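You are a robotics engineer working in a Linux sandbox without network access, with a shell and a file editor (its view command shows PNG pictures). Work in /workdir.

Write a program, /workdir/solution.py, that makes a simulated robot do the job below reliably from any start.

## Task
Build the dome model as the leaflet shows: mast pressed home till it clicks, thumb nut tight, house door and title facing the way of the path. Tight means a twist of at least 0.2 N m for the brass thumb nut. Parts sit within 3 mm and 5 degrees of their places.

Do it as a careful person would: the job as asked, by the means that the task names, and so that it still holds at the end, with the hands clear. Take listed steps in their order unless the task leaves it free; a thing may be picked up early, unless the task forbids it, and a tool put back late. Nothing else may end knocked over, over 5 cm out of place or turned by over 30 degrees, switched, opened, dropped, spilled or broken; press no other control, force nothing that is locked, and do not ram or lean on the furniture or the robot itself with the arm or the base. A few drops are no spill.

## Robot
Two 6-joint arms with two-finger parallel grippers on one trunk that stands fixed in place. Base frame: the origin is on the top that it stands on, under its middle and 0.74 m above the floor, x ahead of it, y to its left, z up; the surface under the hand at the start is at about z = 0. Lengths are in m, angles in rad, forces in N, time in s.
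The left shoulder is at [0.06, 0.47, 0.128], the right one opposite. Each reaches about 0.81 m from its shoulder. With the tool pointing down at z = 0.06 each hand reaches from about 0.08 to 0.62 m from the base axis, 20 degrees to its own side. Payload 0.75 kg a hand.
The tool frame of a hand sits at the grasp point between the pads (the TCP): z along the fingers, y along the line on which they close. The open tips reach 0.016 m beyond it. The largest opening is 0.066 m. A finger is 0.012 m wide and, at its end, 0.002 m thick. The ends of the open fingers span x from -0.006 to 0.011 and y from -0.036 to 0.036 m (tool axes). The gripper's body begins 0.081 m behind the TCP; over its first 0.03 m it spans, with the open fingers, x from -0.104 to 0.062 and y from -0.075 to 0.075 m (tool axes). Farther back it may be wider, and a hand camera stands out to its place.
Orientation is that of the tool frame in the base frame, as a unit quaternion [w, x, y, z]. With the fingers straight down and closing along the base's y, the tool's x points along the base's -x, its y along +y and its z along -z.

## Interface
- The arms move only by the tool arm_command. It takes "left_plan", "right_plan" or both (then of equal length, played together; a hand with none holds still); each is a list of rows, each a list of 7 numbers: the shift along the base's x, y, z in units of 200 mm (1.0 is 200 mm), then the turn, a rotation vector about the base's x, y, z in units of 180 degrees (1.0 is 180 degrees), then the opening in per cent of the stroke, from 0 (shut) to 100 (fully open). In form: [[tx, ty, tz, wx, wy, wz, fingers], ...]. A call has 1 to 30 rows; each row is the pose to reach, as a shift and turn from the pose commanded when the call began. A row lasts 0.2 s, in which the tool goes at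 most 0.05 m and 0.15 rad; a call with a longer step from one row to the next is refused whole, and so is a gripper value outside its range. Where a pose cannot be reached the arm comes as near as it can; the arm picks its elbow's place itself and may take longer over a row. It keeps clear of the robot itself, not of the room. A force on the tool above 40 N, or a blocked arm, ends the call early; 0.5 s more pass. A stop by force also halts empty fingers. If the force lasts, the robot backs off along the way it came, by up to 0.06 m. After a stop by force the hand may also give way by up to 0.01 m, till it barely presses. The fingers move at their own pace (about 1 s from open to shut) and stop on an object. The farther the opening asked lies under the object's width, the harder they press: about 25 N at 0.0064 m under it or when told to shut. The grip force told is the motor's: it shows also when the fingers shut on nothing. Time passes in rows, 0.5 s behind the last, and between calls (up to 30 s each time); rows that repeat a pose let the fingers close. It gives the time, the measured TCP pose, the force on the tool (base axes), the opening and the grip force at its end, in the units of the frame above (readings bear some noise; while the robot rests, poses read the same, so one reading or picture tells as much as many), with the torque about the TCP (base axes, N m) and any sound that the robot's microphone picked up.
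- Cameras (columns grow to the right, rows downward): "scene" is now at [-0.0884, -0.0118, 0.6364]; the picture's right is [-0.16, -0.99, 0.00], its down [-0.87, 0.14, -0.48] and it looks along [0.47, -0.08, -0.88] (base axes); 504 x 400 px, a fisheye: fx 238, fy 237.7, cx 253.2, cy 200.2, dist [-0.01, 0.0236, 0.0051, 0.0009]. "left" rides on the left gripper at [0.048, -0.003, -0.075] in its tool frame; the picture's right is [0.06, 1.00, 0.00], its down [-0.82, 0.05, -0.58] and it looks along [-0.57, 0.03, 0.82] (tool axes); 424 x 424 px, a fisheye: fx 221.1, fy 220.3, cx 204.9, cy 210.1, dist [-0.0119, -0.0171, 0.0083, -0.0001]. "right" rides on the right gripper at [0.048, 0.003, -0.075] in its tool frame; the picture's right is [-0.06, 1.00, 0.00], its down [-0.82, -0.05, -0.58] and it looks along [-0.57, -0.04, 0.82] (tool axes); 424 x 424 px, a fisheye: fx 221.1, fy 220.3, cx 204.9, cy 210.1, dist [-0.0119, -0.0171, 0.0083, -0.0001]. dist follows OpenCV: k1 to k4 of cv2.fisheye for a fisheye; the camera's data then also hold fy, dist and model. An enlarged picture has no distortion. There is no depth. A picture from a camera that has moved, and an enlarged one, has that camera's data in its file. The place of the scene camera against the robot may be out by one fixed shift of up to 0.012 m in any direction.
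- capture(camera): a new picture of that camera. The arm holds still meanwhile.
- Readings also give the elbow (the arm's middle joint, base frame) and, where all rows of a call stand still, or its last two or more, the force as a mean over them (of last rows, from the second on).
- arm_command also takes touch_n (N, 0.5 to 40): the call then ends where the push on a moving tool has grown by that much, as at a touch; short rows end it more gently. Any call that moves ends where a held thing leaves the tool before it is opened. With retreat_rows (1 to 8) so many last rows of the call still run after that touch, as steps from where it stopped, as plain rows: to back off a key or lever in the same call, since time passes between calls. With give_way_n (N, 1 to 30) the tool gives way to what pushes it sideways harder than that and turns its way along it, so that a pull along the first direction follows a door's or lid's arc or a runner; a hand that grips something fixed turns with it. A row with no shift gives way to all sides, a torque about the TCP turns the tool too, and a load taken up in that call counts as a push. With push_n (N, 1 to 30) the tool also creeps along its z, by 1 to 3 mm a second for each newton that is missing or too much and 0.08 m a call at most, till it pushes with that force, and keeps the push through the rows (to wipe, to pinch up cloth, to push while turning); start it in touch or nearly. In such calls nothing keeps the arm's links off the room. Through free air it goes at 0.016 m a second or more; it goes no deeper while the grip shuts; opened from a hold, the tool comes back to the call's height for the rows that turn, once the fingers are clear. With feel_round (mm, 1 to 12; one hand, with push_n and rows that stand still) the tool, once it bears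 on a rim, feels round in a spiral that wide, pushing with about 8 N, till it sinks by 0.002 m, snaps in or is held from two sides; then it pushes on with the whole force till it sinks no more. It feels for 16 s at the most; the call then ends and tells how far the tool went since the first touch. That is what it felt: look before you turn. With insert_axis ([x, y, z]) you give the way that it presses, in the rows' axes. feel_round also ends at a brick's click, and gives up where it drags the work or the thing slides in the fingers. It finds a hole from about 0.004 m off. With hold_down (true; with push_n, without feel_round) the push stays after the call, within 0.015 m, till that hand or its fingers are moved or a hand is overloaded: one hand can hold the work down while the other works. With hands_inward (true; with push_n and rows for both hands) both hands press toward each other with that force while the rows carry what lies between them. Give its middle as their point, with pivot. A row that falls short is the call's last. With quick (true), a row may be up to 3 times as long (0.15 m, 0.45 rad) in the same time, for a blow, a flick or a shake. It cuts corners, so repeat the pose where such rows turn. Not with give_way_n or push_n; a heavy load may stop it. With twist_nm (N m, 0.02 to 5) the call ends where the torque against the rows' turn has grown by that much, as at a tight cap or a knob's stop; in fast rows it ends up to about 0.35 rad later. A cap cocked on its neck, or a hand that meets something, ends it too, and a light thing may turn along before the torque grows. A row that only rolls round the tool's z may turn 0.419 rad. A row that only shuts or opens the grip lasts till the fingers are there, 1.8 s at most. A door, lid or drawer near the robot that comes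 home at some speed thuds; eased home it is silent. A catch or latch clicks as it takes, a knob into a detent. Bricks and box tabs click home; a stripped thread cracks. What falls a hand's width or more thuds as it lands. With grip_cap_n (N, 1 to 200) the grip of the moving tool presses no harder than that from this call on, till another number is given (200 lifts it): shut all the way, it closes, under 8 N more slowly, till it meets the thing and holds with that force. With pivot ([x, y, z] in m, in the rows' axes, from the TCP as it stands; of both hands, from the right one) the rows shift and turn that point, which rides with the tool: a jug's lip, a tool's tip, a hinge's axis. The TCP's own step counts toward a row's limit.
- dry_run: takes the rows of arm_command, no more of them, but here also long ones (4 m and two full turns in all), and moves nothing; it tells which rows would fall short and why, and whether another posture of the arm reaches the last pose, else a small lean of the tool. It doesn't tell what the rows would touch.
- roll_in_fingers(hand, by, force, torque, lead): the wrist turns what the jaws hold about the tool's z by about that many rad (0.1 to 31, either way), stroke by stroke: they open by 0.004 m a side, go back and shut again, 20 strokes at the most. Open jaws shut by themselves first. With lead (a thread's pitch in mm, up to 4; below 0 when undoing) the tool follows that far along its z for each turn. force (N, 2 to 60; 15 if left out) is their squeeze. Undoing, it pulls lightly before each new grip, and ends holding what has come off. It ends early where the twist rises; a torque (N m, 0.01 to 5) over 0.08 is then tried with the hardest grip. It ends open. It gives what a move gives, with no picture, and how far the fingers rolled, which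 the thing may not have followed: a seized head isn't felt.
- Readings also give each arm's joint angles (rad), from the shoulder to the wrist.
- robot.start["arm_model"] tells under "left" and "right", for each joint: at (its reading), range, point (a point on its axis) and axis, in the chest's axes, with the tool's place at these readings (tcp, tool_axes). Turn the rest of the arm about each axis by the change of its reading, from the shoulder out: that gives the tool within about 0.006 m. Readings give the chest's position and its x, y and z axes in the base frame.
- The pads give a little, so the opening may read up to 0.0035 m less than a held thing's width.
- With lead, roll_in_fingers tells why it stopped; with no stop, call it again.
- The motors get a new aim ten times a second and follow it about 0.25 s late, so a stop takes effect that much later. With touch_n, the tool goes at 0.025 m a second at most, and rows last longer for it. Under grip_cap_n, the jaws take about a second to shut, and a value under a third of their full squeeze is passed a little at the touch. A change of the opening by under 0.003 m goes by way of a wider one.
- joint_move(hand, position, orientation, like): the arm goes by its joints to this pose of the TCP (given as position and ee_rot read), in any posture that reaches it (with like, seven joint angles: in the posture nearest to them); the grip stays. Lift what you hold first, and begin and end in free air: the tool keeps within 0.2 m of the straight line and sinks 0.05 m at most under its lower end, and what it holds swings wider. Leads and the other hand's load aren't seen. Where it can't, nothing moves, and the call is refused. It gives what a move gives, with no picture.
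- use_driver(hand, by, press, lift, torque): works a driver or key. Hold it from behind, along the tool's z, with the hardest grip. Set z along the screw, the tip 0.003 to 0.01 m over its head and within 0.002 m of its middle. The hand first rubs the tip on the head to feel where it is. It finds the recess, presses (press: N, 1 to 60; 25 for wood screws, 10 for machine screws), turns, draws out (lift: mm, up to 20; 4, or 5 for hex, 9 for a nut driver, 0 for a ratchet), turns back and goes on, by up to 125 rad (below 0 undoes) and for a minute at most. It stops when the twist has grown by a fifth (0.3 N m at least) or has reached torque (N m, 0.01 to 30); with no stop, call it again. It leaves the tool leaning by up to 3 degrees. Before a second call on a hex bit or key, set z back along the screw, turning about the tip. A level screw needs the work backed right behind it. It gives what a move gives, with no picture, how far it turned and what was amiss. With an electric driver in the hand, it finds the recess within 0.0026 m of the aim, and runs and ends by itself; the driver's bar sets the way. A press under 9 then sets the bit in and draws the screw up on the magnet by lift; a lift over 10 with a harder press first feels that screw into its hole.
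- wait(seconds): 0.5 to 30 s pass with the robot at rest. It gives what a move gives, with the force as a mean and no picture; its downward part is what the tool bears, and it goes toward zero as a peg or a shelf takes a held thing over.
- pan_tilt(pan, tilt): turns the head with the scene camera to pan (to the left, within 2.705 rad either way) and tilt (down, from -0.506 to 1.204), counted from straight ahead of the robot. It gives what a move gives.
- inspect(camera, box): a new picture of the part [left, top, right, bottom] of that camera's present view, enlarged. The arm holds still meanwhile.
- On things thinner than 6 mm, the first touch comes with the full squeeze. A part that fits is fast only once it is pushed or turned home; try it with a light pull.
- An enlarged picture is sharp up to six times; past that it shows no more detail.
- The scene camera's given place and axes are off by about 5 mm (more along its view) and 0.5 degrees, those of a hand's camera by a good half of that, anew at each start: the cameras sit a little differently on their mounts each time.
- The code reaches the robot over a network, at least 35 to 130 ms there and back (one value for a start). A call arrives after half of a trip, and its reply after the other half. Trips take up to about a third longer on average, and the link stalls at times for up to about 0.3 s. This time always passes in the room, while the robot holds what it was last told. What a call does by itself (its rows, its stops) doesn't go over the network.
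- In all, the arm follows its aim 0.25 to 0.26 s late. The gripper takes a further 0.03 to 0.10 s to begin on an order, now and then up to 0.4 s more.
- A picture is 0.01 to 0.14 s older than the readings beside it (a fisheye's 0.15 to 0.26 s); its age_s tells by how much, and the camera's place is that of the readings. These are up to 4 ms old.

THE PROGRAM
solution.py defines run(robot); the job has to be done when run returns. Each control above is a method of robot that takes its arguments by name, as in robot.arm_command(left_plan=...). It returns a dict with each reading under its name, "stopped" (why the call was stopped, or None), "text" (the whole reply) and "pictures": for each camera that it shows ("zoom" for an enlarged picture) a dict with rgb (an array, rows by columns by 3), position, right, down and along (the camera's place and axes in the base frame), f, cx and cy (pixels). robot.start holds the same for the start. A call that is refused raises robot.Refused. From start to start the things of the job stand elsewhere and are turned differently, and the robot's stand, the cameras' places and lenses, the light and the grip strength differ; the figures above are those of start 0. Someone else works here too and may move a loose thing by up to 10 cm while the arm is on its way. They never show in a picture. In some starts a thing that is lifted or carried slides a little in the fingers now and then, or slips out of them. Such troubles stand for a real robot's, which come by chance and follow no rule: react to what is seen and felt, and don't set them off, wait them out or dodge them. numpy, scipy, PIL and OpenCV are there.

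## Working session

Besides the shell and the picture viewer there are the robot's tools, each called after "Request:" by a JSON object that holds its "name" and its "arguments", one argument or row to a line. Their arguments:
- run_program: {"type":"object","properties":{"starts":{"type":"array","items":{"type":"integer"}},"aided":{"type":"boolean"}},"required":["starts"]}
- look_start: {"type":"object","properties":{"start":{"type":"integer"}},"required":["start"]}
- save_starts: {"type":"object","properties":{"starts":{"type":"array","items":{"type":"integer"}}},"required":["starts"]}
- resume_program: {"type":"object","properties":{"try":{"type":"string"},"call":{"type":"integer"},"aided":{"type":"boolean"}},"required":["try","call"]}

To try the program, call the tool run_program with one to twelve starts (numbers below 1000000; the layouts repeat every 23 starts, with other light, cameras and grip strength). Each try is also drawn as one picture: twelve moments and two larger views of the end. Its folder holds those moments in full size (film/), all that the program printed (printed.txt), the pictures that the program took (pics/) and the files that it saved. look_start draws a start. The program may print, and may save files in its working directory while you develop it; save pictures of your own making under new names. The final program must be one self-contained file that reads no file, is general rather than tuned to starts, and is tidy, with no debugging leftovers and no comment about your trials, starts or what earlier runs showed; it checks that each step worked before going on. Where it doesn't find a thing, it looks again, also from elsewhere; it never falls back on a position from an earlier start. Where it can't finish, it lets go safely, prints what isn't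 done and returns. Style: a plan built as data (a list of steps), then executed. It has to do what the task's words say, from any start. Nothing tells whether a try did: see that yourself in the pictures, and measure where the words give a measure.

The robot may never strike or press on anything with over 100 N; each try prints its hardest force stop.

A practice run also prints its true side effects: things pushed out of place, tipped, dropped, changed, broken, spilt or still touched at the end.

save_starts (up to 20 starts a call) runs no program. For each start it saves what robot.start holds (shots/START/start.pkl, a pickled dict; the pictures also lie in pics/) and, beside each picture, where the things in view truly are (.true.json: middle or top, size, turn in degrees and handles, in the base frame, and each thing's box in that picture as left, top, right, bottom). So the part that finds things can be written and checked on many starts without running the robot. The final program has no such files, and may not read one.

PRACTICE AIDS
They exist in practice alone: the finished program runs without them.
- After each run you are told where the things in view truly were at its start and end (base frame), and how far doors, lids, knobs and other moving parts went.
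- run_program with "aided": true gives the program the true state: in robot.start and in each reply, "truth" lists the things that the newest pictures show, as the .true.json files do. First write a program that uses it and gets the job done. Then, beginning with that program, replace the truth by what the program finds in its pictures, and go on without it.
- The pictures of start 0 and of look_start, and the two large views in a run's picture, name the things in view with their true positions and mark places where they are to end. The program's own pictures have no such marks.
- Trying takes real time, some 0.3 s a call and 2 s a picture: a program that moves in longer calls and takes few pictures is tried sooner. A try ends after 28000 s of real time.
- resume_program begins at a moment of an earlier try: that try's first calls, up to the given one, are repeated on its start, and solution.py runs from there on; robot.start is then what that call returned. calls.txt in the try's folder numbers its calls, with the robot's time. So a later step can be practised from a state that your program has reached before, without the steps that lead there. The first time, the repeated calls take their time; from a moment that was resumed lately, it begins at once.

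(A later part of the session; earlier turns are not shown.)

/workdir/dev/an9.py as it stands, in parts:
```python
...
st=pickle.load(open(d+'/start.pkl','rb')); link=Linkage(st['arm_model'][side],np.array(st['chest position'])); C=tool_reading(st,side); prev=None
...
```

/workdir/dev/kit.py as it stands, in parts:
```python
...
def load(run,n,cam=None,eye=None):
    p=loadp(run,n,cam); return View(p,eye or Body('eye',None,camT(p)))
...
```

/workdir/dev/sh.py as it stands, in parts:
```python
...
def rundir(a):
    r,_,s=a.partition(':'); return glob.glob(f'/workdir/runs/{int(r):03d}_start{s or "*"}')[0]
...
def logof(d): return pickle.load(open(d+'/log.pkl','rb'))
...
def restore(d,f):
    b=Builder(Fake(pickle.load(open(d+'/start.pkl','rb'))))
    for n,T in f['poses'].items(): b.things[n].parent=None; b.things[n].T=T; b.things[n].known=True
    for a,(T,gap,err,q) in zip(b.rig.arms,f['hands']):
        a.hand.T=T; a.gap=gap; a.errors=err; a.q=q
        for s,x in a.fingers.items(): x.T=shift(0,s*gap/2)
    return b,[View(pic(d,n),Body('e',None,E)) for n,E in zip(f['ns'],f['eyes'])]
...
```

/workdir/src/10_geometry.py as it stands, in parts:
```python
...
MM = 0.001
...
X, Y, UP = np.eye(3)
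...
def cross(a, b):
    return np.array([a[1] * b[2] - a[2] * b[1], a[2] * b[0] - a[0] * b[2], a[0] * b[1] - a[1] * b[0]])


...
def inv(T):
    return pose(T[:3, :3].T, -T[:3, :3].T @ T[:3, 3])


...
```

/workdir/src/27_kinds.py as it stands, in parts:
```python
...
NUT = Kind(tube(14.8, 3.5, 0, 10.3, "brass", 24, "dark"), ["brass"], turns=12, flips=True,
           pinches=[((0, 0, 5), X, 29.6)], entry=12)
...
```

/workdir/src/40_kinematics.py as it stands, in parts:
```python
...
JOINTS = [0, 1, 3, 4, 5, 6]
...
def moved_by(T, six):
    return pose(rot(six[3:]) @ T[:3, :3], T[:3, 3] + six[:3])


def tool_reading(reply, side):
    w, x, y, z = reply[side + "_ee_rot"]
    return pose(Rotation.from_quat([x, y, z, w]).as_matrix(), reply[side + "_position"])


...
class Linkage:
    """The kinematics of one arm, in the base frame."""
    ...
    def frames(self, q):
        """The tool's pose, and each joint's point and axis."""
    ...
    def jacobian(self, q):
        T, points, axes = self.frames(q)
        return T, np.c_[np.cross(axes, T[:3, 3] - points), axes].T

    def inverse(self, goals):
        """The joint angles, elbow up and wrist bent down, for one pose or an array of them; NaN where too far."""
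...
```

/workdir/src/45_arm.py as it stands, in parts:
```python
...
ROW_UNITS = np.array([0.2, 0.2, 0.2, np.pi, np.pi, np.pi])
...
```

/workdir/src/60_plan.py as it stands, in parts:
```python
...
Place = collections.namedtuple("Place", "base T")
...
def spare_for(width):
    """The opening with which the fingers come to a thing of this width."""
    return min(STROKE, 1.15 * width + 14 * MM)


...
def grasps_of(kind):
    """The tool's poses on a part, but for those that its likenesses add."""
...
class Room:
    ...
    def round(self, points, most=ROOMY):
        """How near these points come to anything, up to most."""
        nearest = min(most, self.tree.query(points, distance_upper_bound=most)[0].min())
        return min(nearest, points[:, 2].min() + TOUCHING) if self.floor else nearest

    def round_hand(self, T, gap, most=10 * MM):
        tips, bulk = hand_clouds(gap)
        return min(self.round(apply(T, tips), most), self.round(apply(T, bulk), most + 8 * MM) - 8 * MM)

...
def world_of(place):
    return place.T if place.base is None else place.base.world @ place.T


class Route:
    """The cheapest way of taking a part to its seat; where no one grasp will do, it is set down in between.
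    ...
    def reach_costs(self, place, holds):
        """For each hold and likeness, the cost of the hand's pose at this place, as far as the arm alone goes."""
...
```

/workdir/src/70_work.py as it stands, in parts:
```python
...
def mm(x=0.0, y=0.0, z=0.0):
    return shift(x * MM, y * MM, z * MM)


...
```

```bash
cd /workdir && cat src/70_work.py src/80_steps.py dev/debug.py dev/e6.py dev/e7.py dev/mk.sh dev/tr.py dev/sh.py dev/kit.py dev/t6.py
```

```text
# ---------------------------------------------------------------- the work

def mm(x=0.0, y=0.0, z=0.0):
    return shift(x * MM, y * MM, z * MM)


class Builder:
    """The skills that the steps of the plan are made of."""

    def __init__(self, robot):
        self.board, self.rack, self.holder = Thing("board", BOARD), Thing("rack", RACK), Thing("holder", HOLDER)
        things = [self.board, Thing("leaflet", LEAFLET), self.rack, self.holder,
                  Thing("mast", MAST, parent=self.holder), Thing("title", TITLE, mm(*HOLDER_TITLE_AT), self.holder),
                  *(Thing(f"rib {k + 1}", RIB, mm(0, y), self.rack) for k, y in enumerate(RACK_ROW)),
                  Thing("ring", RING), Thing("house", HOUSE), Thing("hub", HUB), Thing("disc", DISC), Thing("nut", NUT),
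                  Thing("red tree", RED_TREE), Thing("green tree 1", GREEN_TREE), Thing("green tree 2", GREEN_TREE)]
        self.things, self.rig = {thing.name: thing for thing in things}, Rig(robot, things)

    # moving through free air

    def travel(self, arm, goal):
        path = way_to(self.rig, arm, goal)
        arm.forget_play()
        arm.follow(path, rest=2)

    def park(self, arm):
        """Takes the hand to the side, from where its camera watches the board."""
        side = np.sign(arm.link.shoulder[1])
        goal = shift(0.33, side * 0.4, 0.28) @ turn_z(-side * 95 * DEG) @ turn_y(145 * DEG)
        if norm(gap_between(arm.hand.T, goal)[:3]) > 0.06:
            arm.opening = 0.0 if arm.held else STROKE
            self.travel(arm, goal)

    # finding things

    def survey(self):
        rig = self.rig
        for arm in rig.arms:
            rig.true_up_camera(arm)
            self.park(arm)
        view = rig.camera.whole()
        if not rig.find(self.board, rig.camera, view, spread(15, 15, 1, 6)):
            raise Trouble("the board is not in view")
        rig.true_up_scene(self.board)
        for thing in rig.things[1:]:
            if thing.parent is None:
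                rig.find(thing, rig.camera, view)
        stands = [thing for thing in rig.known() if thing.kind in STANDS]
        for arm in rig.arms:
            if rig.fit([arm.camera.whole()], stands, {}, [self.board], reaches=(44, 16, 6, 3), tries=40):
                raise Trouble(f"the {arm.side} camera does not find the board")

    def look_round(self):
        """With the arms out of the way, finds again whatever is no longer where it was."""
        rig = self.rig
        for arm in rig.arms:
            self.park(arm)
        loose = [thing for thing in rig.things if thing.parent is None]
        lost = [thing for thing in loose if not (thing.known and rig.still_there(thing))]
        for thing in lost:
            thing.known = False
        view = rig.camera.whole()
        for thing in lost:
            rig.find(thing, rig.camera, view)

    def recover(self):
        """Gets the hands clear of the work after some trouble, and looks at everything afresh."""
        for arm in self.rig.arms:
            if arm.held and arm.gap < max(MM, arm.grasp.width - 5 * MM):
                arm.held.attach(None)
                arm.held.known, arm.held = False, None
            if arm.held:
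                arm.move(shift(z=0.05) @ arm.hand.T)
            elif arm.hand.at[2] < 0.22:
                arm.open_to(max(arm.opening, arm.gap + 14 * MM))
                arm.move(arm.hand.T @ shift(z=-0.04))
        self.look_round()

    # picking up

    def take(self, part, arm, grasp):
        """Brings the open hand to the part, guided by the cameras, and shuts it."""
        def goal(back):
            return part.world @ grasp.T @ shift(z=-back)

        def look():
            focus = np.vstack([ball(apply(goal(0), PAD), 0.045), ball(part.middle, min(part.kind.radius, 0.05))])
            if self.rig.look(arm, [part], focus):
                raise Trouble(f"the {part.name} is not where it was")

        arm.opening = spare_for(grasp.width)
        self.travel(arm, goal(STAND_OFF))
        look()
        arm.move(goal(0.034), rest=2)
        look()
        arm.line_up(goal(0.02), [PAD], goal(0)[:3, 2], 1.2 * MM, 2 * DEG)
        arm.creep(goal(0), [PAD], goal(0)[:3, 2])
        arm.open_to(0)
        trace("shut", part.name, round(arm.gap / MM, 1), gap_between(goal(0), arm.hand.T) / U)
        if not -5 * MM < arm.gap - grasp.width < 2.5 * MM or arm.gap < MM:
            raise Trouble(f"the fingers have missed the {part.name}")
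        now = inv(arm.hand.T) @ part.world @ grasp.T @ shift(*PAD)
        centred = pose(swing(now[:3, 1], Y) @ now[:3, :3], now[:3, 3] * (1, 0, 1))
        part.parent, part.T = arm.hand, centred @ inv(grasp.T @ shift(*PAD))
        arm.held, arm.grasp = part, grasp

    def let_go(self, arm):
        arm.held = None
        arm.open_to(min(spare_for(arm.grasp.width), arm.gap + 14 * MM))
        arm.withdraw(-STAND_OFF * arm.hand.T[:3, 2], -UP)

    def pick_up(self, part, route):
        arm, grasp, *_ = route.next_leg()
        rise = route.rise(route.places[0])
        self.park(self.rig.other(arm))
        self.take(part, arm, grasp)
        arm.withdraw(rise * UP, arm.hand.T[:3, 2])

    # putting in

    def put(self, part, route):
        """Carries the held part to the next place of its route and lowers it there; returns that place."""
        arm, _, place, like = route.next_leg()
        entry, needed = (part.kind.entry, [part, place.base]) if place.base else (0, [part])

        def goal(up):
            return shift(*-way * up) @ world_of(place) @ like @ inv(part.T)

        def look():
            focus = np.vstack([ball(point, 0.03) for point in (*apply(world_of(place), part.kind.marks), part.middle)])
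            if self.rig.look(arm, needed, focus):
                raise Trouble(f"the {part.name} or its place is not where it was")

        way = -place.base.world[:3, 2] if place.base else -UP
        self.travel(arm, goal(max(route.rise(place), entry + 0.025)))
        look()
        for attempt in range(3):
            arm.move(goal(entry + 16 * MM), rest=2)
            look()
            marks = apply(inv(goal(0)) @ world_of(place), part.kind.marks)
            arm.line_up(goal(entry + 6 * MM), marks, way, 0.7 * MM if place.base else 3 * MM)
            self.rig.heard.clear()
            height = arm.creep(goal(0), marks, way, 4 * MM)
            look()
            off = six_of(inv(world_of(place) @ like) @ part.world)
            trace("lowered", part.name, round(height / MM, 1), off / U)
            if abs(off[2]) < (12 * MM if part.kind is NUT else 6 * MM if part.kind is MAST else 2.5 * MM):
                return place
            arm.withdraw(-way * (entry - height + 30 * MM), way)
        raise Trouble(f"the {part.name} does not go in")

    def check(self, part, place, arm):
        missed = self.rig.look(arm, [part], ball(part.middle, part.kind.radius + 0.015), [place.base] * bool(place.base))
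        off = min((six_of(inv(place.T @ like) @ part.T) for like in part.kind.likes), key=lambda six: norm(six[3:]))
        trace("check", part.name, missed, off / U)

    def press_home(self, arm, mast):
        for _ in range(8):
            if any(word in sound for sound in self.rig.heard for word in ("snap", "click")):
                mast.fast = True
                return
            arm.slide(-3 * MM * UP)
        raise Trouble("the mast has not clicked")

    def tighten(self, arm, nut):
        for _ in range(6):
            reply = self.rig.call("roll_in_fingers", hand=arm.side, by=31, force=15, torque=0.3, lead=1.0)
            trace("rolled", (arm.hand.T @ nut.T)[:3, 3] / MM)
            if reply["stopped"]:
                break

    def do(self, step):
        part, base = self.things[step.part], self.things[step.base]
        taken = [thing.at for thing in self.rig.riders(base) if thing.kind is part.kind and thing is not part]
        free = [Place(base, T) for T in step.seats if all(norm((base.world @ T)[:3, 3] - at) > 0.02 for at in taken)]
        shoulder = min((arm.link.shoulder for arm in self.rig.arms), key=lambda point: norm(point - part.at))
        seat, *sockets = sorted(free, key=lambda place: -norm(world_of(place)[:3, 3] - shoulder))
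        while True:
            if not (part.known and base.known):
                raise Trouble(f"the {base.name if part.known else part.name} is not in view")
            route = Route(self.rig, part, seat, sockets)
            if not self.rig.holder_of(part):
                self.pick_up(part, route)
            arm, place = self.rig.holder_of(part), self.put(part, route)
            if step.finish and place is seat:
                step.finish(self, arm, part)
            arm.slide(3 * MM * UP)
            part.attach(place.base, world_of(place) if part.fast else None)
            self.let_go(arm)
            self.check(part, place, arm)
            if place is seat:
                return


# ---------------------------------------------------------------- the plan, in the leaflet's order

Step = collections.namedtuple("Step", "part base seats finish", defaults=[None])

PLAN = [
    Step("house", "board", [mm(*HOUSE_AT)]),
    Step("mast", "board", [mm()], Builder.press_home),
    Step("hub", "mast", [mm(z=112.8)]),
    *(Step(f"rib {k + 1}", "board", [turn_z(angle * DEG) @ mm(RIB_RADIUS) for angle in RIB_ANGLES]) for k in range(8)),
    Step("disc", "mast", [mm(z=131.4)]),
    Step("nut", "mast", [mm(z=139.4)], Builder.tighten),
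    Step("ring", "board", [mm(z=100.4)]),
    Step("title", "board", [mm(*TITLE_AT)]),
    Step("red tree", "board", [mm(*RED_TREE_AT)]),
    *(Step(f"green tree {k}", "board", [mm(*place) for place in GREEN_TREES_AT]) for k in (1, 2)),
]


import pickle, time, traceback
U=np.array([MM]*3+[DEG]*3); np.set_printoptions(precision=1,suppress=True,linewidth=200,sign=' ')
class Tap:
    """logs calls; keeps last reading"""
    me=None
    def __init__(s,robot): s._r=robot; s.start=robot.start; s.Refused=robot.Refused; s.n=0; s.log=[]; s.last=robot.start; s.fits=[]; Tap.me=s; s.t0=time.time(); s.out=open('trace.txt','w')
    def __getattr__(s,name):
        def f(**k):
            r=getattr(s._r,name)(**k); s.n+=1
            if 'left_position' in r: s.last=r
            for p in (r.get('pictures') or {}).values(): p['rgb']=np.ascontiguousarray(p['rgb']); PICN[p['rgb'].ctypes.data]=s.n
            odd=[l for l in r['text'].split('\n') if not l.startswith(('left_','right_','time:','chest','head pan','left joints','right joints'))] if 'left_position' in r else []
            if odd: trace('   >>',name,' | '.join(odd)[:400])
            s.log.append((s.n,name,k,{a:b for a,b in r.items() if a!='pictures'}))
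            return r
        return f
    def save(s,x=None): pickle.dump((s.log,s.fits,x),open('log.pkl','wb')); pickle.dump(s.start,open('start.pkl','wb'))
PICN={}
def trace(*a):
    t=Tap.me
    print(f'[{t.n} {t.last["time"]:.0f}s]' if t else '',*a,file=t.out if t else None,flush=True)
def trace_fit(rig,fit,views,before,missed):
    ns=[PICN.get(v.rgb.ctypes.data,0) for v in views]
    trace('  fit',ns,'MISSED' if missed else '',' '.join(f'{b.name}:{fit.support(b):.2f}' for b in fit.wanted),'|',' '.join(f'{b.name}{np.round(six_of(inv(T)@b.T)/U,1)}'.replace('  ',' ') for T,b in zip(before,fit.free) if (getattr(b,"kind",None) not in (RACK,HOLDER))))
    if Tap.me: Tap.me.fits.append(dict(ns=ns,eyes=[v.eye.world for v in views],wanted=[b.name for b in fit.wanted],poses={b.name:b.world for b in rig.known()},hands=[(a.hand.T,a.gap,a.errors.copy(),a.q) for a in rig.arms],free={b.name:T for b,T in zip(fit.free,before)}))
def guarded(robot,f):
    t=Tap(robot); b=Builder(t)
    try: f(b)
    except Exception: traceback.print_exc(file=t.out); print(traceback.format_exc().strip().split('\n')[-1])
    trace('real',round(time.time()-t.t0),'cpu',round(time.process_time())); t.save({n:(x.world,x.known) for n,x in b.things.items()})

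def run(robot):
    def f(b):
        b.survey()
        for step in PLAN:
            for k in range(3):
                try: b.do(step); break
                except Trouble as t: trace('TROUBLE',t); print(step.part,t); b.recover()
            else: return
    guarded(robot,f)

def run(robot):
    def f(b):
        rig=b.rig
        for arm in rig.arms: b.park(arm)
        rig.camera.whole()
        for y in (40,140,240):
            for x in (40,140,240,340): rig.call('inspect',camera='scene',box=[x,y,x+126,y+126])
        for arm in rig.arms: arm.camera.whole()
    guarded(robot,f)
#!/bin/bash
# usage: mk.sh file...   (src modules below 90 + debug + given dev files)
cd /workdir; cat src/[0-8]*.py dev/debug.py "$@" > solution.py; python -m py_compile solution.py && wc -l solution.py
"""tr.py RUN[:START] [from_call [to_call]] [-v]: condensed trace"""
import sys,re,glob
v='-v' in sys.argv; a=[x for x in sys.argv[1:] if x!='-v']; r,_,s=a[0].partition(':')
lo=int(a[1]) if len(a)>1 else 0; hi=int(a[2]) if len(a)>2 else 1e9
import numpy as np
def nums(x): return np.array(re.findall(r'-?\d+\.?\d*',x),float)
for d in sorted(glob.glob(f'/workdir/runs/{int(r):03d}_start{s or "*"}')):
  print('==',d.split('/')[-1]); n=0; out=''
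  for l in open(d+'/trace.txt'):
    m=re.match(r'\[(\d+) (\d+)s\] +(.*)',l); t=m.group(3) if m else l.strip(); n=int(m.group(1)) if m else n
    if not lo<=n<=hi: continue
    t=re.sub(r' +',' ',t).replace('[ ','['); w=t.split(' ')[0]
    if v: print(n,t[:230]); continue
    if w in('line','creep'):
        x=nums(re.search(r'\[(.*?)\]',t).group(1)).reshape(-1,3); e=np.linalg.norm(x,axis=1).max()
        if w=='line': out+=f' L{e:.1f}'+'T'*t.endswith('T'); cr=[]
        else: cr.append((float(t.split()[1]),e)); out=re.sub(r' C\S*$','',out)+f' C{cr[0][0]:.0f}>{cr[-1][0]:.1f}/{max(c[1] for c in cr):.1f}'
    elif w=='fit':
        sup=[float(x) for x in re.findall(r':(\d\.\d+)',t)]
        if 'MISSED' in t or min(sup[:1])<0.6: out+=f' F{n}'+('!' if 'MISSED' in t else '')+f'({sup[0]:.2f})'
    elif w=='find':
        if n>40 or float(t.split()[-1].split('/')[0])<0.6: out+=' {'+t.split('[')[0][5:]+t.split()[-1]+'}'
    elif w=='plan':
        p=re.findall(r"\((\d+), '(.)', \d+, (\d+)\)",t)
        if 'shut' not in out or 'check' in out or 'TROUBLE' in out: print(out); out=f'{n} '+t.split('[')[0][5:]+''.join(f'{b}{c}'+(f'@{a_} ' if i%2 and a_!='1' else '') for i,(a_,b,c) in enumerate(p))
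    elif w=='shut': out+=' shut'+re.search(r' (\d+\.\d) \[',t).group(1)
    elif w in('lowered','check'):
        x=nums(re.findall(r'\[([^\[\]]*)\]',t)[-1]); out+=f' {w[:5]}({np.hypot(*x[:2]):.1f},z{x[2]:.1f},{np.linalg.norm(x[3:]):.1f}d)'
    else: out+=f' |{n} '+t[:200].replace('>> arm_command ','')
  print(out)
"""sh.py RUN[:START] SIZE n n fN ...   n: picture of call n; fN: all views of the fit logged at call N with overlay"""
from kit import *
def rundir(a):
    r,_,s=a.partition(':'); return glob.glob(f'/workdir/runs/{int(r):03d}_start{s or "*"}')[0]
@functools.cache
def logof(d): return pickle.load(open(d+'/log.pkl','rb'))
@functools.cache
def picfiles(d):
    fs=sorted((f for f in glob.glob(d+'/pics/*.png') if int(os.path.basename(f).split('_')[0])),key=lambda f:int(os.path.basename(f).split('_')[0]))
    ns=[x[0] for x in logof(d)[0] if x[1] in('capture','inspect')]; return dict(zip(ns[::-1],fs[::-1]))
def pic(d,n):
    f=picfiles(d)[n]; p=json.load(open(f[:-4]+'.json')); p['rgb']=np.array(Image.open(f).convert('RGB')); return p
class Fake:
    def __init__(s,st): s.start=st
def restore(d,f):
    b=Builder(Fake(pickle.load(open(d+'/start.pkl','rb'))))
    for n,T in f['poses'].items(): b.things[n].parent=None; b.things[n].T=T; b.things[n].known=True
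    for a,(T,gap,err,q) in zip(b.rig.arms,f['hands']):
        a.hand.T=T; a.gap=gap; a.errors=err; a.q=q
        for s,x in a.fingers.items(): x.T=shift(0,s*gap/2)
    return b,[View(pic(d,n),Body('e',None,E)) for n,E in zip(f['ns'],f['eyes'])]
if __name__=='__main__':
    d=rundir(sys.argv[1]); size=int(sys.argv[2]); ims=[]
    for a in sys.argv[3:]:
        if a[0]=='f':
            n,_,k=a[1:].partition('.'); f=[f for f in logof(d)[1] if int(n) in f['ns']][-1]; b,vs=restore(d,f)
            for i,v in enumerate(vs):
                if not k or str(i) in k: ims.append(overlay(v,[b.things[w] for w in f['wanted']],[x for x in b.rig.scene() if not(x.shape is PALM and norm(x.at-v.eye.at)<.1)]))
        else: ims.append(pic(d,int(a))['rgb'])
    mont(ims,'/workdir/v/a.png',max(1,min(1800//size,4)),size)
import sys,json,glob,pickle,time,os
sys.path.insert(0,'/workdir/dev')
for _f in sorted(glob.glob('/workdir/src/[0-9]*.py')): exec(compile(open(_f).read(),_f,'exec'))
exec(open('/workdir/dev/debug.py').read())
from PIL import Image
from mont import mont
np.set_printoptions(precision=2,suppress=True,linewidth=160)
def camT(p):
    R=np.array([p['right'],p['down'],p['along']],float).T; u,_,v=np.linalg.svd(R); return pose(u@v,p['position'])
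def loadp(run,n,cam=None):
    f=glob.glob(f'/workdir/runs/{run:03d}_*/pics/{n:03d}_{cam or "*"}.png')[0]
    p=json.load(open(f[:-4]+'.json')); p['rgb']=np.array(Image.open(f).convert('RGB')); return p
def load(run,n,cam=None,eye=None):
    p=loadp(run,n,cam); return View(p,eye or Body('eye',None,camT(p)))
def overlay(v,bodies,scene=(),k=2,crop=None):
    im=cv2.resize(v.rgb,None,fx=k,fy=k,interpolation=cv2.INTER_CUBIC)
    o=Outline(v,bodies,scene,most=3000)
    if len(o.owner):
        P,px,ac=o.place(); off,mer=o.search(px,ac,4)
        good=(mer*np.exp(-0.5*(off/1.2)**2)).max(1)>0.06
        for p,gd in zip(px,good):
            q=((p+0.5)*k-0.5); cv2.circle(im,(int(round(q[0]*8)),int(round(q[1]*8))),6,(0,255,255) if gd else (255,0,255),-1,cv2.LINE_AA,3)
    if crop: im=im[crop[1]*k:crop[3]*k,crop[0]*k:crop[2]*k]
    return im
def ortho(v,F,xr,yr,res,grid=10):
    xs=np.arange(xr[0],xr[1],res); ys=np.arange(yr[1],yr[0],-res)
    X,Y=np.meshgrid(xs,ys); uv=v.pixels(apply(F,np.c_[X.ravel(),Y.ravel(),np.zeros(X.size)]*MM)).astype(np.float32).reshape(*X.shape,2)
    im=cv2.remap(v.rgb,uv[...,0],uv[...,1],cv2.INTER_CUBIC); o=im.copy()
    gx=np.arange(np.ceil(xr[0]/grid),xr[1]/grid)*grid; gy=np.arange(np.ceil(yr[0]/grid),yr[1]/grid)*grid
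    for x in gx: c=int(round((x-xr[0])/res)); cv2.line(o,(c,0),(c,len(ys)),(255,255,255),1)
    for y in gy: c=int(round((yr[1]-y)/res)); cv2.line(o,(0,c),(len(xs),c),(255,255,255),1)
    im=cv2.addWeighted(im,0.8,o,0.2,0)
    for x in gx: cv2.putText(im,f'{x:.0f}',(int(round((x-xr[0])/res))-8,10),0,0.35,(255,255,0))
    for y in gy: cv2.putText(im,f'{y:.0f}',(0,int(round((yr[1]-y)/res))+3),0,0.35,(255,255,0))
    return im
def calibrate(views,builders,p,names,free,scene=(),rounds=((10,3),(6,1.5),(4,1),(3,0.7)),fixed=(),psig=3.0):
    """builders: {body: f(p)->faces}; refines p[names] and the free poses"""
    bodies=list(builders)+list(fixed); fr=list(free); first=[b.T.copy() for b in fr]; sig=np.concatenate([np.sqrt(np.diag(free[b])) for b in fr]); p0=dict(p)
    def mk(q):
        cache={}
        for b,f in builders.items():
            if f not in cache: cache[f]=Shape(f(q))
        return {b:cache[f] for b,f in builders.items()}
    for reach,width in rounds:
        S=mk(p)
        for b in builders: b.shape=S[b]
        dS=[]
        for n in names:
            q=dict(p); q[n]+=0.01; S2=mk(q)
            dS.append([(S2[b].ends-b.shape.ends)/0.01 if b in builders and S2[b].ends.shape==b.shape.ends.shape else np.zeros_like(b.shape.ends) for b in bodies])
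        rows=[]
        for v in views:
            sub=getattr(v,'only',bodies); o=Outline(v,sub,scene,most=1200)
            if not len(o.owner): continue
            o.owner=np.array([bodies.index(b) for b in sub])[o.owner]; o.bodies=bodies
            P,px,ac=o.place(); off,mer=o.search(px,ac,reach); J=o.slopes(P,px,ac,fr)*sig
            R=np.array([(inv(v.eye.world)@b.world)[:3,:3] for b in bodies])[o.owner]
            Jp=np.zeros((len(P),len(names)))
            for k in range(len(names)):
                d=np.zeros((len(P),3))
                for i in range(len(bodies)):
                    m=o.owner==i; e=o.edge[m,0].astype(int); t=o.edge[m,1:]; d[m]=dS[k][i][e,0]*(1-t)+dS[k][i][e,1]*t
                Jp[:,k]=((v.project(P+0.001*np.einsum('nij,nj->ni',R,d))-px)*ac).sum(1)/0.001*psig
            rows.append((np.c_[J,Jp],off,mer))
        J,off,mer=(np.concatenate(x) for x in zip(*rows))
        moved=np.r_[np.concatenate([six_of(inv(T)@b.T) for T,b in zip(first,fr)])/sig,[(p[n]-p0[n])/psig for n in names]]
        x=np.zeros(J.shape[1])
        for w in np.geomspace(width,max(0.6,width/2),6):
            W=mer*np.exp(-0.5*((off-(J@x)[:,None])/w)**2); W/=W.sum(1,keepdims=True)+0.06; tr=0.3/(w*w+0.3)
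            H=tr*(J.T*W.sum(1))@J+np.eye(len(x)); x=np.linalg.solve(H,tr*J.T@(W*off).sum(1)-moved)
        for b,s in zip(fr,(x[:len(sig)]*sig).reshape(-1,6)): b.T=b.T@nudge(s)
        for n,d in zip(names,x[len(sig):]*psig): p[n]+=d
    sd=np.sqrt(np.diag(np.linalg.inv(H)))[len(sig):]*psig
    print('rms',np.sqrt((W*(off-(J@x)[:,None])**2).sum()/W.sum()).round(2),'inl',W.sum(1).mean().round(2),' '.join(f'{n}={p[n]:.2f}({s:.2f})' for n,s in zip(names,sd)))
    S=mk(p)
    for b in builders: b.shape=S[b]
    return p
def loadlog(run,start='*'):
    return pickle.load(open(glob.glob(f'/workdir/runs/{run:03d}_start{start}/log.pkl')[0],'rb'))
def pics_of(L): return {n:(list(r['pictures'].values())[0],last,k) for n,name,k,r,last in L if r.get('pictures')}
U=np.array([MM]*3+[DEG]*3)
def sd(C): return np.sqrt(np.diag(C))/U
def plot(series,size=(800,260),title=''):
    im=np.full((size[1],size[0],3),255,np.uint8); A=np.concatenate([np.asarray(s,float) for s in series]); lo,hi=A.min(),A.max()+1e-9
    cols=[(200,0,0),(0,0,220),(0,150,0),(200,120,0),(150,0,150),(0,150,150),(90,90,90)]; st=10**np.floor(np.log10((hi-lo)/2)); st*=2 if (hi-lo)/st>12 else 1
    Y=lambda y:size[1]-8-(y-lo)/(hi-lo)*(size[1]-24)
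    for y in np.arange(np.ceil(lo/st),hi/st)*st: cv2.line(im,(30,int(Y(y))),(size[0],int(Y(y))),(225,225,225)); cv2.putText(im,f'{y:g}',(0,int(Y(y))+3),0,0.35,(0,0,0))
    for s,c in zip(series,cols):
        p=np.c_[30+np.arange(len(s))*(size[0]-35)/max(len(s)-1,1),Y(np.asarray(s,float))].astype(np.int32); cv2.polylines(im,[p],False,c,1,cv2.LINE_AA)
        for x in p: cv2.circle(im,tuple(map(int,x)),1,c,-1)
    cv2.putText(im,title,(34,11),0,0.45,(0,0,0)); return im
def truth(s):
    seen={}
    for f in glob.glob(f'/workdir/shots/{s}/pics/*.true.json'):
        d=json.load(open(f))
        for t in (d if isinstance(d,list) else d.get('things',d)): seen[(t['name'],tuple(t['centre']))]=t
    return list(seen.values())
def shot(s): return pickle.load(open(f'/workdir/shots/{s}/start.pkl','rb'))
from kit import *
class Fake:
    def __init__(s,st): s.start=st
def world(s):
    b=Builder(Fake(shot(s))); T=truth(s); th=b.things
    def P(t,k): return shift(*t['centre'])@turn_z(t['yaw']*DEG)@turn_y(t['tilt']*DEG)@shift(*-k.middle)
    g=lambda n:[t for t in T if t['name']==n]
    t=g('site board')[0]; b.board.T=shift(*t['centre'])@turn_z(t['yaw']*DEG)
    ribs=g('plywood rib'); c=np.mean([t['centre'] for t in ribs],0); b.rack.T=shift(c[0],c[1],.009)@turn_z(ribs[0]['yaw']*DEG)@mm(41.5)
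    t=g('title plate')[0]; b.holder.T=shift(*t['centre'][:2],.009)@turn_z(t['yaw']*DEG)@mm(0,60)
    th['leaflet'].T=shift(.53,0,0); th['ring'].T=shift(.42,-.3,0); th['nut'].T=shift(.25,-.33,0)
    for n,k in (('house','model house'),('hub','crown hub'),('disc','clamp disc'),('red tree','red model tree')): th[n].T=P(g(k)[0],th[n].kind)
    for i,t in enumerate((g('green model tree')*2)[:2]): th[f'green tree {i+1}'].T=P(t,GREEN_TREE)@mm(0,0,0)
    for x in th.values(): x.known=True
    return b
SEATS=[('house','board',mm(*HOUSE_AT)),('mast','board',mm()),('hub','mast',mm(z=112.8))]+[(f'rib {k+1}','board',turn_z(a*DEG)@mm(RIB_RADIUS)) for k,a in enumerate(RIB_ANGLES)]+[('disc','mast',mm(z=131.4)),('nut','mast',mm(z=141)),('ring','board',mm(z=100.4)),('title','board',mm(*TITLE_AT)),('red tree','board',mm(*RED_TREE_AT)),('green tree 1','board',mm(*GREEN_TREES_AT[0])),('green tree 2','board',mm(*GREEN_TREES_AT[1]))]
if __name__=='__main__':
  import kit; last=[]
  kit.trace=lambda *a:last.append(a)
  for s in map(int,sys.argv[1:]):
    b=world(s); rig=b.rig; out=f'{s}:'
    socks=sorted([x[2] for x in SEATS[3:11]],key=lambda T:-norm((b.board.world@T)[:3,3]-rig.arms[0].link.shoulder))
    for n,base,seat in SEATS:
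        t0=time.time(); part=b.things[n]; base=b.things[base]; so=[]
        if part.kind is RIB: seat=socks.pop(0); so=[Place(b.board,T) for T in socks]
        try:
            Route(rig,part,Place(base,seat),so).next_leg(); a=last[-1]
            if a[2]>2 or len(a[3])>2: out+=f' {n}:{a[2]:.1f}'+''.join(f'{x[1]}{x[3]}'+('@%d '%x[0])*(x[0]>1 and i%2) for i,x in enumerate(a[3]))
        except Trouble as e: out+=f' !!{n}'
        part.parent,part.T=base,seat; out+=f'[{time.time()-t0:.0f}]'*(time.time()-t0>5)
    print(out,flush=True)
```

View /workdir/start0/pics/000_scene.png

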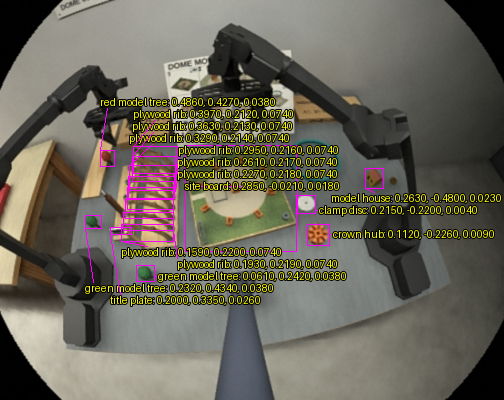

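```bash
cd /workdir && ls runs | tail -5 && ls runs/019_start11 && grep -n "nut" runs/019_start11/trace.txt | cut -c1-220 | head -20; tail -8 runs/019_start11/trace.txt | cut -c1-250; tail -15 runs/019_start0/trace.txt | cut -c1-250
```

```text
017_start0
018_start0
018_start11
019_start0
019_start11
calls.txt
film
film.png
log.pkl
pics
printed.txt
solution.py
start.pkl
trace.txt
10:[16 9s] find nut [ 147.4 -314.6    3.6] 12 [-0.  0.  1.] 0.84/0.75
230:[318 362s]   fit [318]  nut:0.86 | nut[-0.2 -0.1 -1.  2.8 3.  0.7]
612:[864 953s] TROUBLE no grasp takes the nut to its place
618:[871 959s]   fit [871]  nut:0.85 | nut[-0. -0.3 -0.5 0.8 1.2 1.4]
622:[875 959s] TROUBLE no grasp takes the nut to its place
628:[881 959s]   fit [881]  nut:0.85 | nut[ 0.1 -0.1 -0.4 0.3 0.5 0.7]
632:[885 959s] TROUBLE no grasp takes the nut to its place
638:[891 959s]   fit [891]  nut:0.86 | nut[ 0.2 -0.2 -0.3 0.  0.2 0.6]
[888 959s]   fit [888]  rack:0.95 | 
[889 959s]   fit [889]  holder:0.93 title:0.84 | 
[890 959s]   fit [890]  ring:0.96 | ring[ 0. -0. -0. -0. -0. -0.1]
[891 959s]   fit [891]  nut:0.86 | nut[ 0.2 -0.2 -0.3 0.  0.2 0.6]
[892 959s]   fit [892]  red tree:0.74 | red tree[-0.3 -0.1 0.3 -0. -0.  0.4]
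[893 959s]   fit [893]  green tree 1:0.83 | green tree 1[ 0. -0.  0.1 0. -0.  0. ]
[894 959s]   fit [894]  green tree 2:0.82 | green tree 2[-0.2 -0.  0.2 0.  0.  0.2]
[895 959s] real 1010 cpu 96

Traceback (most recent call last):
  File "solution.py", line 1690, in guarded
    try: f(b)
         ~^^^
  File "solution.py", line 1700, in f
    except Trouble as t: trace('TROUBLE',t); print(step.part,t); b.recover()
                                                                 ~~~~~~~~~^^
  File "solution.py", line 1523, in recover
    arm.move(shift(z=0.05) @ arm.hand.T)
    ~~~~~~~~^^^^^^^^^^^^^^^^^^^^^^^^^^^^
  File "solution.py", line 968, in move
    raise Trouble(f"the {self.side} arm cannot reach along a straight line")
<run_path>.Trouble: the right arm cannot reach along a straight line
[512 581s] real 627 cpu 74
```

```bash
cd /workdir && cat > dev/t9.py <<'E'
from sh import *
d=rundir('19:11'); L,F,X=logof(d)
b,_=restore(d,F[-1])
for n,(T,k) in X.items(): b.things[n].T=T; b.things[n].parent=None; b.things[n].known=k
nut=b.things['nut']; print(nut.T, len(grasps_of(NUT)))
for g in grasps_of(NUT): print(g.T[:3,2].round(2), (g.T[:3,3]/MM).round(1))
r=Route(b.rig,nut,Place(b.things['mast'],mm(z=139.4)))
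holds=[(a,g) for a in b.rig.arms for g in grasps_of(NUT)]
for p in r.places:
    c,rise=r.reach_costs(p,holds); print(rise,c.min(1))
    print([round(r.room.round_hand(world_of(p)@g.T,spare_for(g.width))/MM,1) for g in grasps_of(NUT)])
E
cd dev && python t9.py
```

```text
[[ 0.96 -0.26  0.11  0.15]
 [ 0.27  0.96 -0.06 -0.32]
 [-0.09  0.08  0.99 -0.  ]
 [ 0.    0.    0.    1.  ]] 38
[ 0.  0. -1.] [ 0.  -2.8 17.3]
[ 0.  0. -1.] [  0.    2.8  17.3]
[ 0.    0.17 -0.98] [ 0.  -5.  17.4]
[ 0.    0.17 -0.98] [  0.    0.5  18.4]
[ 0.   -0.17 -0.98] [ 0.  -0.5 18.4]
[ 0.   -0.17 -0.98] [  0.    5.   17.4]
[ 0.    0.34 -0.94] [ 0.  -7.4 17. ]
[ 0.    0.34 -0.94] [ 0.  -2.1 19.1]
[ 0.   -0.34 -0.94] [  0.    2.1  19.1]
[ 0.   -0.34 -0.94] [  0.    7.4  17. ]
[ 0.    0.5  -0.87] [ 0.  -9.7 16.2]
[ 0.    0.5  -0.87] [ 0.  -4.9 19.2]
[ 0.   -0.5  -0.87] [  0.    4.9  19.2]
[ 0.   -0.5  -0.87] [  0.    9.7  16.2]
[ 0.    0.71 -0.71] [  0. -13.  14.]
[ 0.    0.71 -0.71] [ 0.  -9.3 18.3]
[ 0.   -0.71 -0.71] [  0.    9.3  18.3]
[ 0.   -0.71 -0.71] [  0.  13.  14.]
[ 0.    0.87 -0.5 ] [  0. -16.  11.]
[ 0.    0.87 -0.5 ] [  0.  -13.8  16.2]
[ 0.   -0.87 -0.5 ] [  0.   13.8  16.2]
[ 0.   -0.87 -0.5 ] [  0.  16.  11.]
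[ 0.    0.97 -0.26] [  0.  -11.3   5.1]
[ 0.    0.97 -0.26] [ 0.  -9.9 10.6]
[ 0.   -0.97 -0.26] [  0.    9.9  10.6]
[ 0.   -0.97 -0.26] [  0.   11.3   5.1]
[ 0.  1. -0.] [  0.  -11.    2.2]
[ 0.  1. -0.] [  0.  -11.    7.8]
[ 0. -1. -0.] [  0.   11.    7.8]
[ 0. -1. -0.] [  0.   11.    2.2]
[ 0.    0.94  0.34] [ 0.  -9.4 -1.4]
[ 0.    0.94  0.34] [  0.  -11.3   3.9]
[ 0.   -0.94  0.34] [  0.   11.3   3.9]
[ 0.   -0.94  0.34] [ 0.   9.4 -1.4]
[ 0.    0.71  0.71] [ 0.  -5.8 -4.8]
[ 0.    0.71  0.71] [ 0.  -9.8 -0.8]
[ 0.   -0.71  0.71] [ 0.   9.8 -0.8]
[ 0.   -0.71  0.71] [ 0.   5.8 -4.8]
0.04 [  inf   inf   inf   inf   inf   inf   inf   inf   inf   inf   inf   inf   inf   inf   inf   inf   inf   inf   inf   inf   inf   inf   inf   inf   inf   inf
   inf   inf   inf   inf   inf   inf   inf   inf   inf   inf   inf   inf  0.02  0.02  0.03  0.04  0.04  0.03  0.08  0.13  0.13  0.08  0.19  0.28  0.28  0.19
  0.49  0.61  0.61  0.49   inf   inf   inf   inf   inf   inf   inf   inf   inf   inf   inf   inf   inf   inf   inf   inf  0.61   inf   inf  0.61]
[np.float64(-3.6), np.float64(-3.7), np.float64(-3.6), np.float64(-3.6), np.float64(-2.8), np.float64(-2.9), np.float64(-5.4), np.float64(-3.6), np.float64(-2.9), np.float64(-2.9), np.float64(-5.8), np.float64(-4.3), np.float64(-2.9), np.float64(-2.9), np.float64(-27.8), np.float64(-6.2), np.float64(-2.9), np.float64(-2.9), np.float64(-66.6), np.float64(-22.8), np.float64(-4.9), np.float64(-41.0), np.float64(-103.2), np.float64(-50.3), np.float64(-34.4), np.float64(-81.6), np.float64(-135.5), np.float64(-74.6), np.float64(-58.3), np.float64(-113.7), np.float64(-177.3), np.float64(-140.4), np.float64(-103.1), np.float64(-159.2), np.float64(-219.9), np.float64(-216.3), np.float64(-190.6), np.float64(-195.6)]
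0.03 [  inf   inf   inf   inf   inf   inf   inf  0.91  0.91   inf  0.42  0.3   0.3   0.42  0.74  0.68  0.68  0.74  1.23  1.22  1.22  1.23  1.91  1.94  1.94  1.91
  2.89  2.89  2.89  2.89  1.67  1.65  1.65  1.67  0.68  0.73  0.73  0.68  0.    0.    0.08  0.04  0.04  0.08  0.17  0.14  0.14  0.17  0.33  0.3   0.3   0.33
  0.7   0.71  0.71  0.7   1.22  1.27  1.27  1.22  1.89  1.95  1.95  1.89  3.08  3.08  3.08  3.08  1.7   1.64  1.64  1.7   0.71  0.7   0.7   0.71]
[np.float64(1.4), np.float64(1.4), np.float64(1.6), np.float64(1.5), np.float64(1.4), np.float64(1.3), np.float64(1.5), np.float64(1.6), np.float64(1.3), np.float64(1.4), np.float64(1.4), np.float64(1.5), np.float64(1.3), np.float64(1.5), np.float64(1.5), np.float64(1.4), np.float64(1.4), np.float64(1.6), np.float64(1.5), np.float64(1.5), np.float64(1.3), np.float64(1.6), np.float64(1.1), np.float64(0.9), np.float64(0.9), np.float64(1.1), np.float64(-1.9), np.float64(-0.5), np.float64(-0.4), np.float64(-1.9), np.float64(-7.7), np.float64(-7.5), np.float64(-7.1), np.float64(-7.7), np.float64(-41.8), np.float64(-37.9), np.float64(-39.1), np.float64(-43.1)]
```

```bash
cd /workdir && cat dev/an9.py && cat > dev/an10.py <<'E'
from sh import *
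d=rundir(sys.argv[1]); L,F,X=logof(d); st=pickle.load(open(d+'/start.pkl','rb'))
for side in ('left','right'):
    link=Linkage(st['arm_model'][side],np.array(st['chest position']))
    aim=tool_reading(st,side); out=[]
    for n,name,k,r in L:
        if name=='arm_command' and k.get(side+'_plan'):
            rows=np.array(k[side+'_plan']); aim=moved_by(aim,rows[-1,:6]*ROW_UNITS)
            q=np.array(r[side+'_joint angles'])[JOINTS]; qa=link.inverse(aim)
            out.append((n,len(rows),*(qa-q)*1000,*(aim[:3,3]-r[side+'_position'])*1000))
    out=np.array(out); print(side,len(out)); 
    print('mean',np.nanmean(out[:,2:],0),'\nsd',np.nanstd(out[:,2:],0))
    for part in np.array_split(out,6): print(int(part[0,0]),np.nanpercentile(part[:,2:8],5,axis=0).round(0),np.nanpercentile(part[:,2:8],95,axis=0).round(0))
E
cd dev && python an10.py 19:11; python an10.py 19:0
```

```text
from sh import *
d=rundir(sys.argv[1]); side=sys.argv[2]; a,b_=int(sys.argv[3]),int(sys.argv[4])
st=pickle.load(open(d+'/start.pkl','rb')); link=Linkage(st['arm_model'][side],np.array(st['chest position'])); C=tool_reading(st,side); prev=None
np.set_printoptions(precision=0,suppress=True,linewidth=200,sign=' ')
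for n,name,k,r in logof(d)[0]:
    if name!='arm_command' or side+'_plan' not in k: continue
    six=np.array(k[side+'_plan'][-1][:6])*ROW_UNITS; C=moved_by(C,six); q=np.array(r[side+'_joint angles'])[JOINTS]; qc=link.inverse(C)
    if a<=n<=b_: print(n,len(k[side+'_plan']),'dqc',(qc-prev[0])*1000,'dq',(q-prev[1])*1000,'e',(qc-q)*1000,'T'*bool(six[3:].any()),'tau',np.array2string(link.jacobian(q)[1].T@np.r_[r[side+'_wrist_force'],r[side+'_moment']],precision=1))
    prev=qc,q
left 229
mean [ -1.25 -15.79   3.52   1.   -10.6    1.17   0.29  -0.77   6.94] 
sd [  8.79  16.17  18.51  13.93  18.34   9.45   2.09   1.65   5.59]
1 [ -6. -40. -13. -20. -27.  -6.] [ 12.  23.  23.   2.   7.  22.]
367 [-15. -45. -15. -20. -45. -15.] [ 13.  11.  46.  18.   9.   9.]
423 [-16. -29. -21.  -3. -30. -14.] [ 5. -1. 21. 19. 14. 10.]
531 [-14. -33. -19.  -7. -31. -11.] [  6.   0.  25.  18.  14.   8.]
646 [-15. -35. -23.  -4. -28. -12.] [  7.  10.  25.  19.  19.  10.]
754 [ -6. -30. -25. -20. -24.  -9.] [ 12.   2.  19.  23.  12.  14.]
right 312
mean [  7.52  -1.87  11.95  -8.79 -27.02   8.7   -0.53   2.38  -1.42] 
sd [  8.2   21.47  21.39  16.39  22.48  16.34   1.62   1.81   6.26]
2 [ -5. -23.  -8. -25. -64. -17.] [ 16.  38.  29.  12. -13.  26.]
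153 [  9. -27.  -9. -27. -51.  -9.] [ 16.   2.  27.   1. -22.  24.]
229 [  2. -31.  -3. -28. -65. -21.] [ 15.   5.  54.   2. -27.  22.]
311 [ -7. -13. -19. -25. -36. -12.] [ 18.  20.  17.  16.   3.  30.]
504 [ -6. -51. -19.  -4. -75.  -9.] [  3.  15.  62.  16.   4.   9.]
683 [ -1. -20. -15. -28. -29.  -8.] [24. 50. 13. -3.  4. 48.]
left 127
mean [  4.61 -16.25  19.06  -5.38 -24.02   5.55  -1.25  -0.77   4.48] 
sd [ 10.49  23.17  20.82  20.65  18.97  20.99   1.5    0.97   8.19]
1 [ -9. -11. -11. -18. -13. -10.] [ 11.  23.   6.   5.   2.  17.]
101 [  3. -25.  -6. -22. -29.  10.] [ 24.  10.  16. -13.   3.  33.]
237 [  5. -37.   1. -23. -23.   5.] [ 19.  -2.  19. -18. -13.  27.]
270 [-16. -65.   5. -18. -72. -48.] [  8.   7.  76.  42. -28.  28.]
303 [ -4. -56.  21. -18. -63.  -5.] [  7. -33.  62.  20. -22.  28.]
397 [ -4. -34.   8. -22. -29.  -9.] [ 13.  -7.  28.  20. -11.  17.]
right 176
mean [ 10.36   4.9    5.62 -21.07 -26.81  13.08   0.02   3.3   -1.67] 
sd [  6.53  21.73  21.89  14.99  26.61  77.23   3.39   2.2    7.27]
2 [  4. -26.   5. -26. -82.  -5.] [ 23.  24.  41.  -8. -25.  41.]
121 [  4. -40.   5. -45. -47.  11.] [ 22.  39.  47. -22. -36.  54.]
160 [  3. -21. -31. -33. -55. -10.] [15. 15. 29.  2. -4. 29.]
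207 [  2. -28. -20. -46. -59. -11.] [ 15.  29.  30.   0.  10.  45.]
367 [  1. -17. -16. -42. -44.   1.] [16. 34. 18. -1. 10. 37.]
472 [  -6.   -8.  -16.  -46.  -33. -411.] [11. 37.  0. -2.  8. 30.]
```

```bash
cd /workdir && cat > dev/an11.py <<'E'
from sh import *
np.set_printoptions(precision=1)
for run in sys.argv[1:]:
  d=rundir(run); L,F,X=logof(d); st=pickle.load(open(d+'/start.pkl','rb'))
  for side in ('left','right'):
    link=Linkage(st['arm_model'][side],np.array(st['chest position']))
    aim=tool_reading(st,side); S=[];E=[];Q=[];Js=[]
    for n,name,k,r in L:
        if name=='arm_command' and k.get(side+'_plan'):
            rows=np.array(k[side+'_plan']); qs=link.inverse(np.array([aim]+[moved_by(aim,x[:6]*ROW_UNITS) for x in rows])); aim=moved_by(aim,rows[-1,:6]*ROW_UNITS)
            q=np.array(r[side+'_joint angles'])[JOINTS]
            if len(rows)>=6 and np.abs(rows[-1,:6]-rows[-3,:6]).max()<1e-9 and np.abs(qs[-1]-q).max()<0.12 and np.abs(qs[-1]-qs[0]).max()>0.15:
                dq=qs[-1]-qs[max(0,len(qs)-7)]; S.append(np.tanh(dq/0.03)); E.append((qs[-1]-q)*1000); Q.append(q); Js.append(np.linalg.inv(link.jacobian(q)[1]))
    S,E,Q,Js=map(np.array,(S,E,Q,Js)); n=len(S)
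    # E = diag(a) S + Jinv c + gravity
    A=np.zeros((n,6,6+6+3))
    for j in range(6): A[:,j,j]=S[:,j]
    A[:,:,6:12]=Js
    for i,q in enumerate(Q):
        T,J=link.jacobian(q); _,P,ax=link.frames(q)
        for j in (1,2,4): A[i,j,12+(1,2,4).index(j)]=np.cross(T[:3,3]*0.3+P[4]*0.7-P[j],-UP)@ax[j]
    x=np.linalg.lstsq(A.reshape(-1,15),E.ravel(),rcond=None)[0]; res=E-A@x
    print(run,side,n,'fric',x[:6],'off',x[6:12],'grav',x[12:],'\n   sd',E.std(0),'res',res.std(0))
E
cd dev && python an11.py 19:11 19:0 18:0 18:11
```

```text
19:11 left 17 fric [  1.5  12.3  19.9   9.    8.    9.2] off [-3.8  0.5 -7.7 11.5  5.2  5.6] grav [  -9.  -105.9 1898.7] 
   sd [  5.8  19.5  28.5  11.2  23.5   8.8] res [  5.9  10.1  15.6  10.7  16.5   7.4]
19:11 right 25 fric [ -0.4   8.9  17.6   1.5 -11.5   6.6] off [ -3.1  -1.3 -11.   -8.8  -2.7 -10. ] grav [  -9.7 -102.2 -363.7] 
   sd [  7.5  21.4  26.9  15.2  21.6  19.2] res [  7.3  12.   14.9  13.3  18.   12.3]
19:0 left 12 fric [ -4.1   5.1   0.1   3.  -12.9   2.6] off [ -3.4  -1.3  -8.9   5.   -3.9 -12.2] grav [ -28.1  -46.5 -582.4] 
   sd [  8.7  17.9  26.6  17.3  20.3  17.8] res [  9.2  12.1  19.3  17.2  15.4  16.3]
19:0 right 19 fric [ 1.4  4.6  7.8  3.   4.4  0.2] off [ -1.6   0.  -11.2 -15.5 -10.5 -11.8] grav [-14.9 -53.  -11.3] 
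   sd [  6.6  21.8  21.1  13.4  25.7  20.1] res [  4.2   7.    8.5  11.4   8.7   9.3]
18:0 left 16 fric [ 5.7 10.5  6.2 -1.1 -0.4  7.9] off [ 1.2 -1.2 -5.6 10.  -2.6 13. ] grav [ -50.3    3.3 -224.2] 
   sd [  8.9  16.3  18.8   9.8  15.9  12.7] res [ 7.1  5.7  7.4  9.4  6.1  9.2]
18:0 right 13 fric [ 2.9  6.2  8.2  0.1  5.5 -2.5] off [ -0.2   0.4 -10.1 -10.5 -19.6  -8.6] grav [-20.1 -51.8 -55.6] 
   sd [  7.2  22.1  19.4  12.8  19.   19.4] res [  4.    7.4   6.9  10.2   4.2  10. ]
18:11 left 4 fric [-2.4 14.5 53.1 -0.5  0.6 -4.6] off [-3.2  0.5 -7.4  2.8 -5.3  5. ] grav [   8.4 -234.3 1639.1] 
   sd [  6.4  13.9  12.    6.1  10.9  13.3] res [ 3.5  4.3  5.7  5.8  2.5  5.8]
18:11 right 8 fric [ 7.1 17.4 14.1 -4.   5.2 14.4] off [  4.7   0.3  -7.2   2.4  -6.1 -10.1] grav [ -57.7    6.6 1365.7] 
   sd [  5.8  24.2  21.   13.   20.1  18.9] res [  4.7  10.   10.9  12.7  17.    7.4]
```

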